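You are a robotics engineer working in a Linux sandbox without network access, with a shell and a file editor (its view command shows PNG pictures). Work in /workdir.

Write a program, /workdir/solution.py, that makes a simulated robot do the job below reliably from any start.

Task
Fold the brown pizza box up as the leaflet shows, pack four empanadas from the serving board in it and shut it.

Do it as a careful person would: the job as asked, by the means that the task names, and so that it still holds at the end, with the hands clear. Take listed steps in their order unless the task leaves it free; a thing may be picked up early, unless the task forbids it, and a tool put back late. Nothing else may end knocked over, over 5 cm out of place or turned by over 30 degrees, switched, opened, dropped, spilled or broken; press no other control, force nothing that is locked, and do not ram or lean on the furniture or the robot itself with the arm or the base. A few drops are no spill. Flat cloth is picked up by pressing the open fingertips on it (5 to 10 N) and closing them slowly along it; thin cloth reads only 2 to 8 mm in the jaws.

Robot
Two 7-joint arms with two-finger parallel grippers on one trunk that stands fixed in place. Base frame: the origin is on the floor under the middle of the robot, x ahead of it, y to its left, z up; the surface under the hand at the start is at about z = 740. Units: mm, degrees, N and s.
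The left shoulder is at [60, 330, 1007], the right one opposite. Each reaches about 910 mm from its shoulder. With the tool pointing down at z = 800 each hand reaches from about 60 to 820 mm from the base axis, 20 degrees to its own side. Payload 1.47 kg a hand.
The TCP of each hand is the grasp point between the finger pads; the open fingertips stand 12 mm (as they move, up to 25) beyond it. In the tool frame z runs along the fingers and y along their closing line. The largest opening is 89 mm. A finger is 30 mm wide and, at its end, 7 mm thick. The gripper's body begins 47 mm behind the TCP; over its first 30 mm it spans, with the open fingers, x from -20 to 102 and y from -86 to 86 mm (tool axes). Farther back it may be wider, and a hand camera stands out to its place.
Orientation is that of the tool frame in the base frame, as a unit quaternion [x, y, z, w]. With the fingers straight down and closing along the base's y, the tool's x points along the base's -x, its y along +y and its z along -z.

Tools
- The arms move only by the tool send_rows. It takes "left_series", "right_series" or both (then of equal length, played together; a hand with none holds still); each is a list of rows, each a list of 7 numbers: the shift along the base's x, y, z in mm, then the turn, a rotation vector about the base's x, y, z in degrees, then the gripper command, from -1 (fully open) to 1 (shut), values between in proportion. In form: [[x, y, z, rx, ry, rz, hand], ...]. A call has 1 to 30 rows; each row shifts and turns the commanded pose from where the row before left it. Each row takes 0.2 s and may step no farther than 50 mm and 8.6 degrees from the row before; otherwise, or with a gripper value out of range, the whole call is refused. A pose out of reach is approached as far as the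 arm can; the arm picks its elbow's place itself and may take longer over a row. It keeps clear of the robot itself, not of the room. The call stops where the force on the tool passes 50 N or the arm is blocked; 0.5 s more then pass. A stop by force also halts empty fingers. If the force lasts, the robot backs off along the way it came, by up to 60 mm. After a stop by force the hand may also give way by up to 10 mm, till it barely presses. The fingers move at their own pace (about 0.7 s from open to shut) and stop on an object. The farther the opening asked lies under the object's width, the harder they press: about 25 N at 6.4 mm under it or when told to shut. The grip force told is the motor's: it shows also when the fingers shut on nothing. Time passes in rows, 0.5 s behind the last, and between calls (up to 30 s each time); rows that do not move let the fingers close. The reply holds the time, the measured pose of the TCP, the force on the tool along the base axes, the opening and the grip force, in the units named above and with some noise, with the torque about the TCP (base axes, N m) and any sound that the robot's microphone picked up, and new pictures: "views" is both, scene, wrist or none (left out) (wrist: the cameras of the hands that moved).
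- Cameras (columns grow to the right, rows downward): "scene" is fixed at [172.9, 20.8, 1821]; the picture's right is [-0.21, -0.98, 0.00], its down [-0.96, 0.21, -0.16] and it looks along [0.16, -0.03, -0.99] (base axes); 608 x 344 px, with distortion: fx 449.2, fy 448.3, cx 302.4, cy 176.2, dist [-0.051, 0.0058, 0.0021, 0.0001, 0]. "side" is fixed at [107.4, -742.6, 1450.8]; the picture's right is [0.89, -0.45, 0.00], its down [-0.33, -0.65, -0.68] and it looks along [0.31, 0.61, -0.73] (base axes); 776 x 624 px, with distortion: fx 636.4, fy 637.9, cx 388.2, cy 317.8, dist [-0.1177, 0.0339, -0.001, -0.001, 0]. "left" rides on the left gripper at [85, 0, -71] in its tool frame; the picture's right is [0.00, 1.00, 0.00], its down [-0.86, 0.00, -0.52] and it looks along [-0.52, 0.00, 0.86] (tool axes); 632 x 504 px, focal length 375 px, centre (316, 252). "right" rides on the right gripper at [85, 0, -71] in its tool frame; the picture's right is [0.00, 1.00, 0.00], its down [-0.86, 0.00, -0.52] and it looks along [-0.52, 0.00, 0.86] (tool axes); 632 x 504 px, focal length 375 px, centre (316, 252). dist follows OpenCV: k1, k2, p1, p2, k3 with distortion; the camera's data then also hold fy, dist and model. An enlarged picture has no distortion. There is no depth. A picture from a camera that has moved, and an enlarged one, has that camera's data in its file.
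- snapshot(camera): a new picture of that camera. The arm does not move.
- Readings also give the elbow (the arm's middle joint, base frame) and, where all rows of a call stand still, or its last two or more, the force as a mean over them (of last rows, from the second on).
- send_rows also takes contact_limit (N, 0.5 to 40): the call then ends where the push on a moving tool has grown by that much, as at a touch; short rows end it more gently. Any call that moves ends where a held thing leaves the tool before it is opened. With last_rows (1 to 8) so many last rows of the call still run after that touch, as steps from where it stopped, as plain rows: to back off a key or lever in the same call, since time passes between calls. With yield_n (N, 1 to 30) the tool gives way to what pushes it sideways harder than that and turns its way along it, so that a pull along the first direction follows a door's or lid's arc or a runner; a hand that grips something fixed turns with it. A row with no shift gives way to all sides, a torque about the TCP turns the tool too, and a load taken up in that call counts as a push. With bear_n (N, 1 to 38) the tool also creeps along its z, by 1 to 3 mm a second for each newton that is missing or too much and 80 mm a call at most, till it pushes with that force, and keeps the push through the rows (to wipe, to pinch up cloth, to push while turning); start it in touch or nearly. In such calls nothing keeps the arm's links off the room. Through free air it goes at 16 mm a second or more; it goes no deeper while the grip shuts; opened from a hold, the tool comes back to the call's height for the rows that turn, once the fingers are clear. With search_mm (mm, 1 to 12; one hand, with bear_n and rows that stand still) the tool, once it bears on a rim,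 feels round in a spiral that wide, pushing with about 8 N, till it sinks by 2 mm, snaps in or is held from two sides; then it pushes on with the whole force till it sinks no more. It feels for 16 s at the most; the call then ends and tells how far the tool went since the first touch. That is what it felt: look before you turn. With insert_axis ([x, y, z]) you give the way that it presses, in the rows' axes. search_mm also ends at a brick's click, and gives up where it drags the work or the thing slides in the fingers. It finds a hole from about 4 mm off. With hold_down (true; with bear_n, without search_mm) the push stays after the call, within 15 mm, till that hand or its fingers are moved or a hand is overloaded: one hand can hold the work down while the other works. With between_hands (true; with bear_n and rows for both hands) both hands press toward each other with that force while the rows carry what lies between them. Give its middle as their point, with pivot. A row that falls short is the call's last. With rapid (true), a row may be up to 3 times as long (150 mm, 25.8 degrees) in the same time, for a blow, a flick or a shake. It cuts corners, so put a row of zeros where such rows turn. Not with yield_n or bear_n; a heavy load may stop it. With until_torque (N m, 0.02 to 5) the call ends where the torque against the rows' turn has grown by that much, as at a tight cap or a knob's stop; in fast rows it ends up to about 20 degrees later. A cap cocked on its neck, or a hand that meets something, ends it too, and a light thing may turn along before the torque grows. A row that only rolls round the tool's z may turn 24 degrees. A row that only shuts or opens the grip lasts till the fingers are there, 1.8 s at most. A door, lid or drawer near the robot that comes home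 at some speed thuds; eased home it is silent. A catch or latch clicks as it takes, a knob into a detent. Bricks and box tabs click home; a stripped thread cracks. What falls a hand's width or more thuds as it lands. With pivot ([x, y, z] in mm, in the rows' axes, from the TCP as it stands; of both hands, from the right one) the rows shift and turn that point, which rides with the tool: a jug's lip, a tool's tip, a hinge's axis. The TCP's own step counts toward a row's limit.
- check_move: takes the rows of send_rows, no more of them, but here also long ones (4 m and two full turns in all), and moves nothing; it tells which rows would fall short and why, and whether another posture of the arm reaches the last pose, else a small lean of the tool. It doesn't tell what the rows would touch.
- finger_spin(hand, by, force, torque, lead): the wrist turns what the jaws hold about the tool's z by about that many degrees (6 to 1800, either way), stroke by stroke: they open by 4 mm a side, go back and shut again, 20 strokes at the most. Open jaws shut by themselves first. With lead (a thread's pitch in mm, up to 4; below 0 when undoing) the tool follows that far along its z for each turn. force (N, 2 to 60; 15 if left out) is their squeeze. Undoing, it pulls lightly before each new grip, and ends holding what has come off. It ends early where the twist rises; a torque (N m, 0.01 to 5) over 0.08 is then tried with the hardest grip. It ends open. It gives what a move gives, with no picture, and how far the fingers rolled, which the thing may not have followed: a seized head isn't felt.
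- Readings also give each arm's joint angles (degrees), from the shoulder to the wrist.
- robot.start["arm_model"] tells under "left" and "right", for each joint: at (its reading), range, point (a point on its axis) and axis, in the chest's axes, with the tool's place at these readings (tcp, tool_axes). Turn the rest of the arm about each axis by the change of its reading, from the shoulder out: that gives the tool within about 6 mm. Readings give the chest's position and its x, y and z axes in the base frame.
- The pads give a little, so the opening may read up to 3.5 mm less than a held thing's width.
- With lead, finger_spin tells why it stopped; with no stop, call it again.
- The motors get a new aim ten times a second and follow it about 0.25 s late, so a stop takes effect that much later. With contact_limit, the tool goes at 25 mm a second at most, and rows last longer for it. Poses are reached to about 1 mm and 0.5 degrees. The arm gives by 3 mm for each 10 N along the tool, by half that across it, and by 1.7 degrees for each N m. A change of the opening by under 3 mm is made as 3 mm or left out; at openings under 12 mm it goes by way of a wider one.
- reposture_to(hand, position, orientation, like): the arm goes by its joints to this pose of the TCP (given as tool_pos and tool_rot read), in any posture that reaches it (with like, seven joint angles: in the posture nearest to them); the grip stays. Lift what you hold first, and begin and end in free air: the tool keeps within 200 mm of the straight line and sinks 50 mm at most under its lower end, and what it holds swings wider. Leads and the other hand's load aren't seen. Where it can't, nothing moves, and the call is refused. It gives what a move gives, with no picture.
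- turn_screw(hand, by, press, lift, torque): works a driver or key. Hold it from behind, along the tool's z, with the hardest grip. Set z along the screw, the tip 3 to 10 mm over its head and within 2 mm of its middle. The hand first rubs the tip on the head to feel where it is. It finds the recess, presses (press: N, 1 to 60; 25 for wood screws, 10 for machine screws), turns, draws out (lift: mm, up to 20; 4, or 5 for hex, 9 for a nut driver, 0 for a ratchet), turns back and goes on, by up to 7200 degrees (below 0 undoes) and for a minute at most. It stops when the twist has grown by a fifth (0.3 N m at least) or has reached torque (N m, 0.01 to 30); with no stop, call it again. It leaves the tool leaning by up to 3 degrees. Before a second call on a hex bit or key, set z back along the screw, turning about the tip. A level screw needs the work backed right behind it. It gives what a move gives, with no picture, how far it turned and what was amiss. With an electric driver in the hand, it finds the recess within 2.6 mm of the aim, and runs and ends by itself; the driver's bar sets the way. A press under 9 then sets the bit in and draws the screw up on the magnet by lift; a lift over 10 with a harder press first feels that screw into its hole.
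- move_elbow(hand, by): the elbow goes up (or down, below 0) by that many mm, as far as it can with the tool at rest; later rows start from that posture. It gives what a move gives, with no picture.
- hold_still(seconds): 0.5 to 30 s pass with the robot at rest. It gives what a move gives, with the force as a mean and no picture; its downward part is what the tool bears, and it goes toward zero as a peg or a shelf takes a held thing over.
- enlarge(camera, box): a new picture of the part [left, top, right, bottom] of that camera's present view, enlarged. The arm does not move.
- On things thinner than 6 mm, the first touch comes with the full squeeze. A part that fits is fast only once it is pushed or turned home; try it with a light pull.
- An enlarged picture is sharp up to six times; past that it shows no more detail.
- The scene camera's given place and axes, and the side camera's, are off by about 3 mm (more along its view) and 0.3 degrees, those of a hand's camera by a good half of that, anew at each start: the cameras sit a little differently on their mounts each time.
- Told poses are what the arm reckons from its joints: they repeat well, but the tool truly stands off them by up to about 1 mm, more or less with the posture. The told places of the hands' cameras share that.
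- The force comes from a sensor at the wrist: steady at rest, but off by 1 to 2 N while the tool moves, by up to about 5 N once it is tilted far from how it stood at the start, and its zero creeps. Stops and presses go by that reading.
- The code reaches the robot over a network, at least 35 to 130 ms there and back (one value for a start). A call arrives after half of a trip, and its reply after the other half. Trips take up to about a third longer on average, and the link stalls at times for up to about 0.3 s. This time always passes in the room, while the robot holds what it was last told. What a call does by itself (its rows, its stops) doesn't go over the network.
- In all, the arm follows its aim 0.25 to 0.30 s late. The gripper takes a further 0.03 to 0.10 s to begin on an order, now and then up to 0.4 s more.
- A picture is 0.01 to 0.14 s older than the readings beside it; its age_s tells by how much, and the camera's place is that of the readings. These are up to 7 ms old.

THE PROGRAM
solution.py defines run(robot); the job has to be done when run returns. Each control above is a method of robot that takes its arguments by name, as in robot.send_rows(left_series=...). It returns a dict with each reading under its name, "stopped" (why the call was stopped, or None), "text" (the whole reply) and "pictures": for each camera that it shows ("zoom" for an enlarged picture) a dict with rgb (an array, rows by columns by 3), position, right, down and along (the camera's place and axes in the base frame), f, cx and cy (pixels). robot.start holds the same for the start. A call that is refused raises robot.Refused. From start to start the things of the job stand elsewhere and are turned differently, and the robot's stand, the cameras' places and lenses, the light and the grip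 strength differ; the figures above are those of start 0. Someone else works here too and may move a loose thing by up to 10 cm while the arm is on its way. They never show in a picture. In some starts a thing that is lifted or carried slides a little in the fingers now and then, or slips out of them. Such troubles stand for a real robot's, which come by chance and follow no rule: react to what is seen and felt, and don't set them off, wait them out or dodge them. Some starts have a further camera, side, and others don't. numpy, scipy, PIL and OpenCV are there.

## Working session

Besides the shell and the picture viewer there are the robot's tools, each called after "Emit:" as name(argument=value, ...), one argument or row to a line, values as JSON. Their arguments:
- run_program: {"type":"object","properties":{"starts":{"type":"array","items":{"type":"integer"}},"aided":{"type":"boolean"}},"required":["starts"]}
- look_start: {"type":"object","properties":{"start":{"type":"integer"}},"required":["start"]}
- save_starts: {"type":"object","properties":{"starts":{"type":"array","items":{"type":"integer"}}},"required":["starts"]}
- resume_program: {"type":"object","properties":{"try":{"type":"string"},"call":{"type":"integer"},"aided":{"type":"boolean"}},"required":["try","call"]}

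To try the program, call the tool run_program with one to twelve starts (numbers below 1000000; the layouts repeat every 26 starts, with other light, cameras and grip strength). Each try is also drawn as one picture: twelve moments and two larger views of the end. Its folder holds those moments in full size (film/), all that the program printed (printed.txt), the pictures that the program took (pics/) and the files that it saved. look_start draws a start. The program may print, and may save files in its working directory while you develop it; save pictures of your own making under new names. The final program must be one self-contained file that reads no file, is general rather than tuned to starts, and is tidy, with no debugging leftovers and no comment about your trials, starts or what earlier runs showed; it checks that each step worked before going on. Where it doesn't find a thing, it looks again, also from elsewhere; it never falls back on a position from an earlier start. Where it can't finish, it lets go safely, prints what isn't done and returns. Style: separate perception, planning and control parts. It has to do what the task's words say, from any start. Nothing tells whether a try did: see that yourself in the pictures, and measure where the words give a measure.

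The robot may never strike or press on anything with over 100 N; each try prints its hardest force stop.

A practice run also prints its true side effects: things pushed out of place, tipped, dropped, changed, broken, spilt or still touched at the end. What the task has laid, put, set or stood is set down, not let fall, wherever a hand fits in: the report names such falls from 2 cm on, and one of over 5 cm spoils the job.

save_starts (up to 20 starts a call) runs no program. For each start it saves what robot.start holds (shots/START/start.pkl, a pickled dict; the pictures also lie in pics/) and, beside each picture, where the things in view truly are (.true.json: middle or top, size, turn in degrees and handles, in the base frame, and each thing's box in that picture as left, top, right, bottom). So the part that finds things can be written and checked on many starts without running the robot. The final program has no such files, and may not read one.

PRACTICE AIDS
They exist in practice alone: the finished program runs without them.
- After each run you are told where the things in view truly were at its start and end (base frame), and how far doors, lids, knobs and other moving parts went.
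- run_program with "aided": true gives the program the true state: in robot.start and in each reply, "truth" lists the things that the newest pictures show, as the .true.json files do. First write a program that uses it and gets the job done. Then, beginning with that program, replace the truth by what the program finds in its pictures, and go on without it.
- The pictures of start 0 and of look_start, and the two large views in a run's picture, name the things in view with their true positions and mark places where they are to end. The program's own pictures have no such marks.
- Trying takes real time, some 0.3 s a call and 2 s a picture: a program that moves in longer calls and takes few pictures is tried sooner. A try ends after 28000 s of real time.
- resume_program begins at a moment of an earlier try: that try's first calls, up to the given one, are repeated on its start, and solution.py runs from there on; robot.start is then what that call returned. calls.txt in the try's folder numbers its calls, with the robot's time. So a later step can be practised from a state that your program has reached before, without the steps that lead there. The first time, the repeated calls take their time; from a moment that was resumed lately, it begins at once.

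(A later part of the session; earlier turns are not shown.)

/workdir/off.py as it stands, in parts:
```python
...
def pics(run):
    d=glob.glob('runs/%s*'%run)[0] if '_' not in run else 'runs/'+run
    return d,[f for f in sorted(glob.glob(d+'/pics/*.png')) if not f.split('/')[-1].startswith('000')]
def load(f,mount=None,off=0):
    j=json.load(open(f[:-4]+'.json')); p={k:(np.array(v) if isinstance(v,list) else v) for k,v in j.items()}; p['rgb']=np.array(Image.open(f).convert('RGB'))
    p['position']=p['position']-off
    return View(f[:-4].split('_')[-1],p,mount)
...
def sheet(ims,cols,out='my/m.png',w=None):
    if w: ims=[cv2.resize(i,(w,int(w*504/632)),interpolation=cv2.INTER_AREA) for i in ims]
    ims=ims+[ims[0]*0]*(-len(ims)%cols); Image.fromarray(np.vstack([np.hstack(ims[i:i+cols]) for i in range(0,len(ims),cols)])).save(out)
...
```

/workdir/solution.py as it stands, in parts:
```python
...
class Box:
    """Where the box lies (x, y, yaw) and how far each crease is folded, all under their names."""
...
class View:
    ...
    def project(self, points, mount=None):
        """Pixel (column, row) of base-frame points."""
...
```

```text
truly, parts that move: brown pizza box front wall turns from 90 (shut) to 0 (open) degrees: -0 at the start, -0 to 90.7 on the way, 89.4 at the end; brown pizza box wall top turns from 90 (shut) to 0 (open) degrees: -0 at the start, -0.1 to 97.8 on the way, 82.4 at the end; brown pizza box inner wall turns from 90 (shut) to 0 (open) degrees: -0 at the start, -0 to 107 on the way, 96.7 at the end; brown pizza box back wall turns from 90 (shut) to 0 (open) degrees: -0 at the start, -0.1 to 90.5 on the way, 87.4 at the end; brown pizza box right side turns from 90 (shut) to 0 (open) degrees: 0 at the start, 0 to 161.4 on the way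, 89.7 at the end; brown pizza box left side turns from 90 (shut) to 0 (open) degrees: 0 at the start, 0 to 161.2 on the way, 90.2 at the end; brown pizza box right front ear turns from 90 (shut) to 0 (open) degrees: -0 at the start, -78.9 to 168 on the way, 89.6 at the end; brown pizza box left front ear turns from 90 (shut) to 0 (open) degrees: -0 at the start, -78.9 to 166.3 on the way, 89.6 at the end
The box is packed and shut.

start 175: the program ran to its end; ended at 788 s after 402 calls; force stops 0; side effects: none; picture: runs/066_start175/film.png
truly, at the start (base frame, mm): brown pizza box middle [427.0, -194.0, 741.0], turned -176.0 degrees; empanada middle [566.0, 108.0, 766.0], turned -102.0 degrees; brown pizza box inside top [427.0, -195.0, 743.0], turned -176.0 degrees; empanada middle [641.0, 92.0, 766.0], turned -95.0 degrees; empanada middle [490.0, 108.0, 766.0], turned -93.0 degrees; empanada middle [717.0, 88.0, 766.0], turned -100.0 degrees; serving board middle [601.0, 99.0, 746.0], turned -97.0 degrees; brown pizza box back wall middle [435.0, -299.0, 741.0], turned to -0.0 degrees (shut 90.0, open 0.0); brown pizza box inner wall middle [416.0, -34.0, 741.0], turned to -0.0 degrees (shut 90.0, open 0.0); brown pizza box right side middle [282.0, -204.0, 741.0], turned to 0.0 degrees (shut 90.0, open 0.0); brown pizza box right back ear middle [290.0, -309.0, 741.0], turned to 0.0 degrees (shut 90.0, open 0.0); brown pizza box wall top middle [418.0, -61.0, 741.0], turned to -0.0 degrees (shut 90.0, open 0.0); brown pizza box front wall middle [420.0, -88.0, 741.0], turned to -0.0 degrees (shut 90.0, open 0.0); brown pizza box lid middle [442.0, -399.0, 741.0], turned to 0.0 degrees (shut 90.0, open 0.0); brown pizza box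 left side middle [573.0, -183.0, 741.0], turned to 0.0 degrees (shut 90.0, open 0.0); brown pizza box right front ear middle [274.0, -97.0, 741.0], turned to -0.0 degrees (shut 90.0, open 0.0)
truly, at the end (base frame, mm): brown pizza box middle [435.0, -175.0, 741.0], turned -177.0 degrees; empanada middle [489.0, -147.0, 757.0], turned 2.0 degrees; brown pizza box inside top [435.0, -177.0, 743.0], turned -177.0 degrees; empanada middle [380.0, -152.0, 757.0], turned 3.0 degrees; empanada middle [491.0, -210.0, 757.0], turned 3.0 degrees; empanada middle [386.0, -215.0, 757.0], turned 2.0 degrees; brown pizza box lid middle [435.0, -182.0, 789.0], turned to 93.3 degrees (shut 90.0, open 0.0); brown pizza box back wall middle [439.0, -258.0, 766.0], turned to 87.4 degrees (shut 90.0, open 0.0); brown pizza box left back ear middle [533.0, -248.0, 765.0], turned to 89.4 degrees (shut 90.0, open 0.0); brown pizza box right back ear middle [345.0, -259.0, 766.0], turned to 89.4 degrees (shut 90.0, open 0.0)
truly, parts that move: brown pizza box back wall turns from 90 (shut) to 0 (open) degrees: -0 at the start, -0.1 to 90.5 on the way, 87.4 at the end; brown pizza box inner wall turns from 90 (shut) to 0 (open) degrees: -0 at the start, -1.2 to 105.7 on the way, 93.9 at the end; brown pizza box right side turns from 90 (shut) to 0 (open) degrees: 0 at the start, 0 to 161.4 on the way, 89.5 at the end; brown pizza box right back ear turns from 90 (shut) to 0 (open) degrees: 0 at the start, -78.9 to 165 on the way, 89.4 at the end; brown pizza box wall top turns from 90 (shut) to 0 (open) degrees: -0 at the start, -1.6 to 97.8 on the way, 85.2 at the end; brown pizza box front wall turns from 90 (shut) to 0 (open) degrees: -0 at the start, -0 to 90.6 on the way, 89.4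 at the end; brown pizza box lid turns from 90 (shut) to 0 (open) degrees: 0 at the start, 0 to 93.3 on the way, 93.3 at the end; brown pizza box left side turns from 90 (shut) to 0 (open) degrees: 0 at the start, 0 to 161.2 on the way, 90 at the end
Trouble with packing empanada 4: the empanada isn't where it was
Trouble drawing the left hand back: a move was cut short: out of reach
The box is packed and shut.

start 176: the program ran to its end; ended at 961 s after 490 calls; force stops 0; side effects: none; picture: runs/066_start176/film.png
truly, at the start (base frame, mm): brown pizza box middle [462.0, -224.0, 741.0], turned 174.0 degrees; empanada middle [623.0, 225.0, 766.0], turned 122.0 degrees; brown pizza box inside top [462.0, -226.0, 743.0], turned 174.0 degrees; empanada middle [424.0, 113.0, 766.0], turned 115.0 degrees; empanada middle [559.0, 182.0, 766.0], turned 113.0 degrees; empanada middle [489.0, 153.0, 766.0], turned 120.0 degrees; brown pizza box front wall middle [472.0, -119.0, 741.0], turned to -0.0 degrees (shut 90.0, open 0.0); brown pizza box wall top middle [475.0, -91.0, 741.0], turned to -0.0 degrees (shut 90.0, open 0.0); brown pizza box inner wall middle [478.0, -65.0, 741.0], turned to -0.0 degrees (shut 90.0, open 0.0); brown pizza box right front ear middle [328.0, -103.0, 741.0], turned to -0.0 degrees (shut 90.0, open 0.0); brown pizza box right side middle [317.0, -209.0, 741.0], turned to 0.0 degrees (shut 90.0, open 0.0); serving board middle [525.0, 169.0, 746.0], turned 118.0 degrees; brown pizza box left front ear middle [617.0, -131.0, 741.0], turned to -0.0 degrees (shut 90.0, open 0.0); brown pizza box back wall middle [451.0, -329.0, 741.0], turned to -0.0 degrees (shut 90.0, open 0.0); brown pizza box left side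 middle [607.0, -238.0, 741.0], turned to 0.0 degrees (shut 90.0, open 0.0); brown pizza box right back ear middle [307.0, -314.0, 741.0], turned to 0.0 degrees (shut 90.0, open 0.0)
truly, at the end (base frame, mm): brown pizza box middle [398.0, -181.0, 741.0], turned -172.0 degrees; empanada middle [452.0, -149.0, 757.0], turned -173.0 degrees; brown pizza box inside top [399.0, -182.0, 743.0], turned -172.0 degrees; empanada middle [343.0, -162.0, 757.0], turned -173.0 degrees; empanada middle [459.0, -211.0, 757.0], turned -173.0 degrees; empanada middle [353.0, -223.0, 757.0], turned -173.0 degrees; brown pizza box lid middle [399.0, -188.0, 789.0], turned to 92.9 degrees (shut 90.0, open 0.0); brown pizza box back wall middle [409.0, -263.0, 766.0], turned to 87.4 degrees (shut 90.0, open 0.0); brown pizza box right back ear middle [315.0, -271.0, 766.0], turned to 89.4 degrees (shut 90.0, open 0.0); brown pizza box left back ear middle [503.0, -246.0, 766.0], turned to 89.5 degrees (shut 90.0, open 0.0)
truly, parts that move: brown pizza box front wall turns from 90 (shut) to 0 (open) degrees: -0 at the start, -0 to 90.7 on the way, 89.4 at the end; brown pizza box wall top turns from 90 (shut) to 0 (open) degrees: -0 at the start, -1.6 to 98.1 on the way, 82 at the end; brown pizza box inner wall turns from 90 (shut) to 0 (open) degrees: -0 at the start, -1.3 to 109.3 on the way, 97.1 at the end; brown pizza box right front ear turns from 90 (shut) to 0 (open) degrees: -0 at the start, -78.9 to 168 on the way, 89.6 at the end; brown pizza box right side turns from 90 (shut) to 0 (open) degrees: 0 at the start, 0 to 161.7 on the way, 89.9 at the end; brown pizza box left front ear turns from 90 (shut) to 0 (open) degrees: -0 at the start, -75.5 to 166.3 on the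 way, 89.6 at the end; brown pizza box back wall turns from 90 (shut) to 0 (open) degrees: -0 at the start, -0 to 90.5 on the way, 87.4 at the end; brown pizza box left side turns from 90 (shut) to 0 (open) degrees: 0 at the start, 0 to 160.3 on the way, 89.2 at the end
The box is packed and shut.
```

```bash
cd /workdir; cmp solution.py /tmp/solution_066.py && echo same
cat > t21.py <<'E'
from off import *
A,B=[],[]
def crop(f,box,half,label):
    v=load(f); c=v.project(box.origin[None]+[0,0,30])[0].astype(int); im=np.pad(v.picture['rgb'],((200,200),(200,200),(0,0)))
    im=cv2.resize(im[c[1]+200-int(half*.8):c[1]+200+int(half*.8),c[0]+200-half:c[0]+200+half],(320,256),interpolation=cv2.INTER_CUBIC).copy()
    cv2.putText(im,label,(4,18),0,0.6,(255,255,0),2); return im
END={158:(393,-204),160:(391,-193),162:(395,-183),164:(392,-193),166:(391,-190),168:(473,-113),170:(471,-112),171:(390,-201),173:(457,-84),174:(471,-112),175:(435,-175),176:(398,-181)}
for s,(x,y) in END.items():
    d,F=pics('066_start%d'%s); box=Box({'x':x,'y':y,'yaw':180})
    assert all('left' in F[i] for i in (-2,-3,-4,-6)), F[-6:]
    A.append(crop(F[-6],box,125,'%d packed'%s)); B.append(crop(F[-2],box,115,'%d end'%s))
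sheet(A,4,'my/a.png'); sheet(B,4,'my/b.png')
E
python3 t21.py
```

```text
same
```

View /workdir/my/a.png

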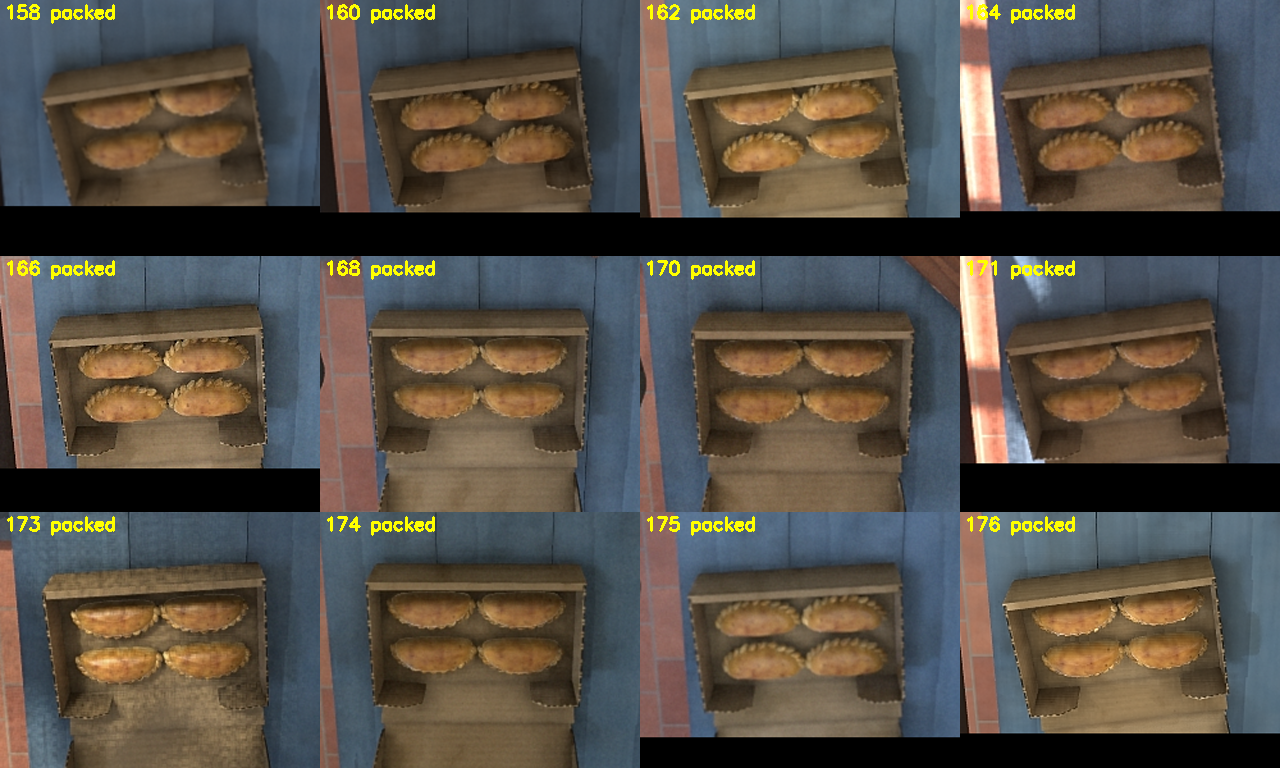

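View /workdir/my/b.png

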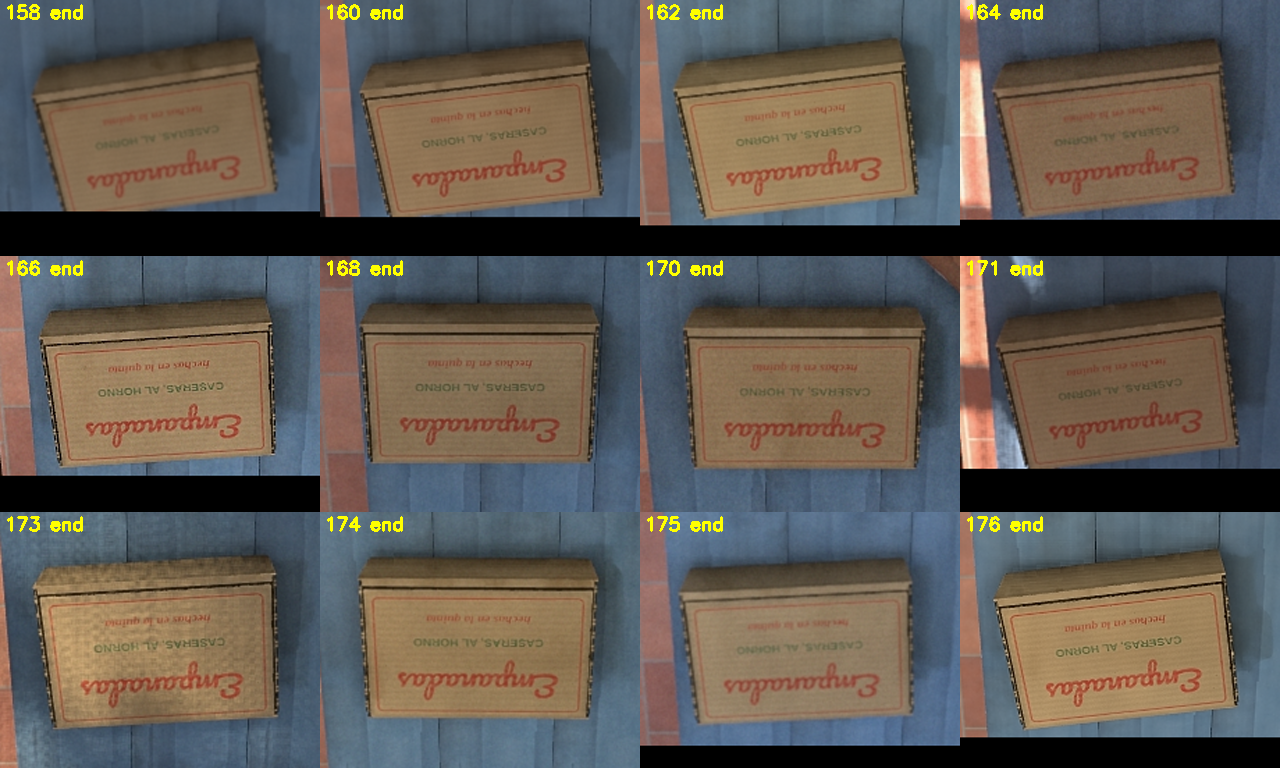

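```bash
cd /workdir && cmp solution.py runs/066_start158/solution.py && python3 -m py_compile solution.py && echo "delivered = tested"; grep -H . runs/066_*/printed.txt | grep -v "packed and shut" | cut -c1-160; grep -nE "open\(|pickle|truth|TODO|debug|start [0-9]+|run 0" solution.py; wc -l solution.py
```

```text
delivered = tested
runs/066_start175/printed.txt:Trouble with packing empanada 4: the empanada isn't where it was
runs/066_start175/printed.txt:Trouble drawing the left hand back: a move was cut short: out of reach
1858 solution.py
```

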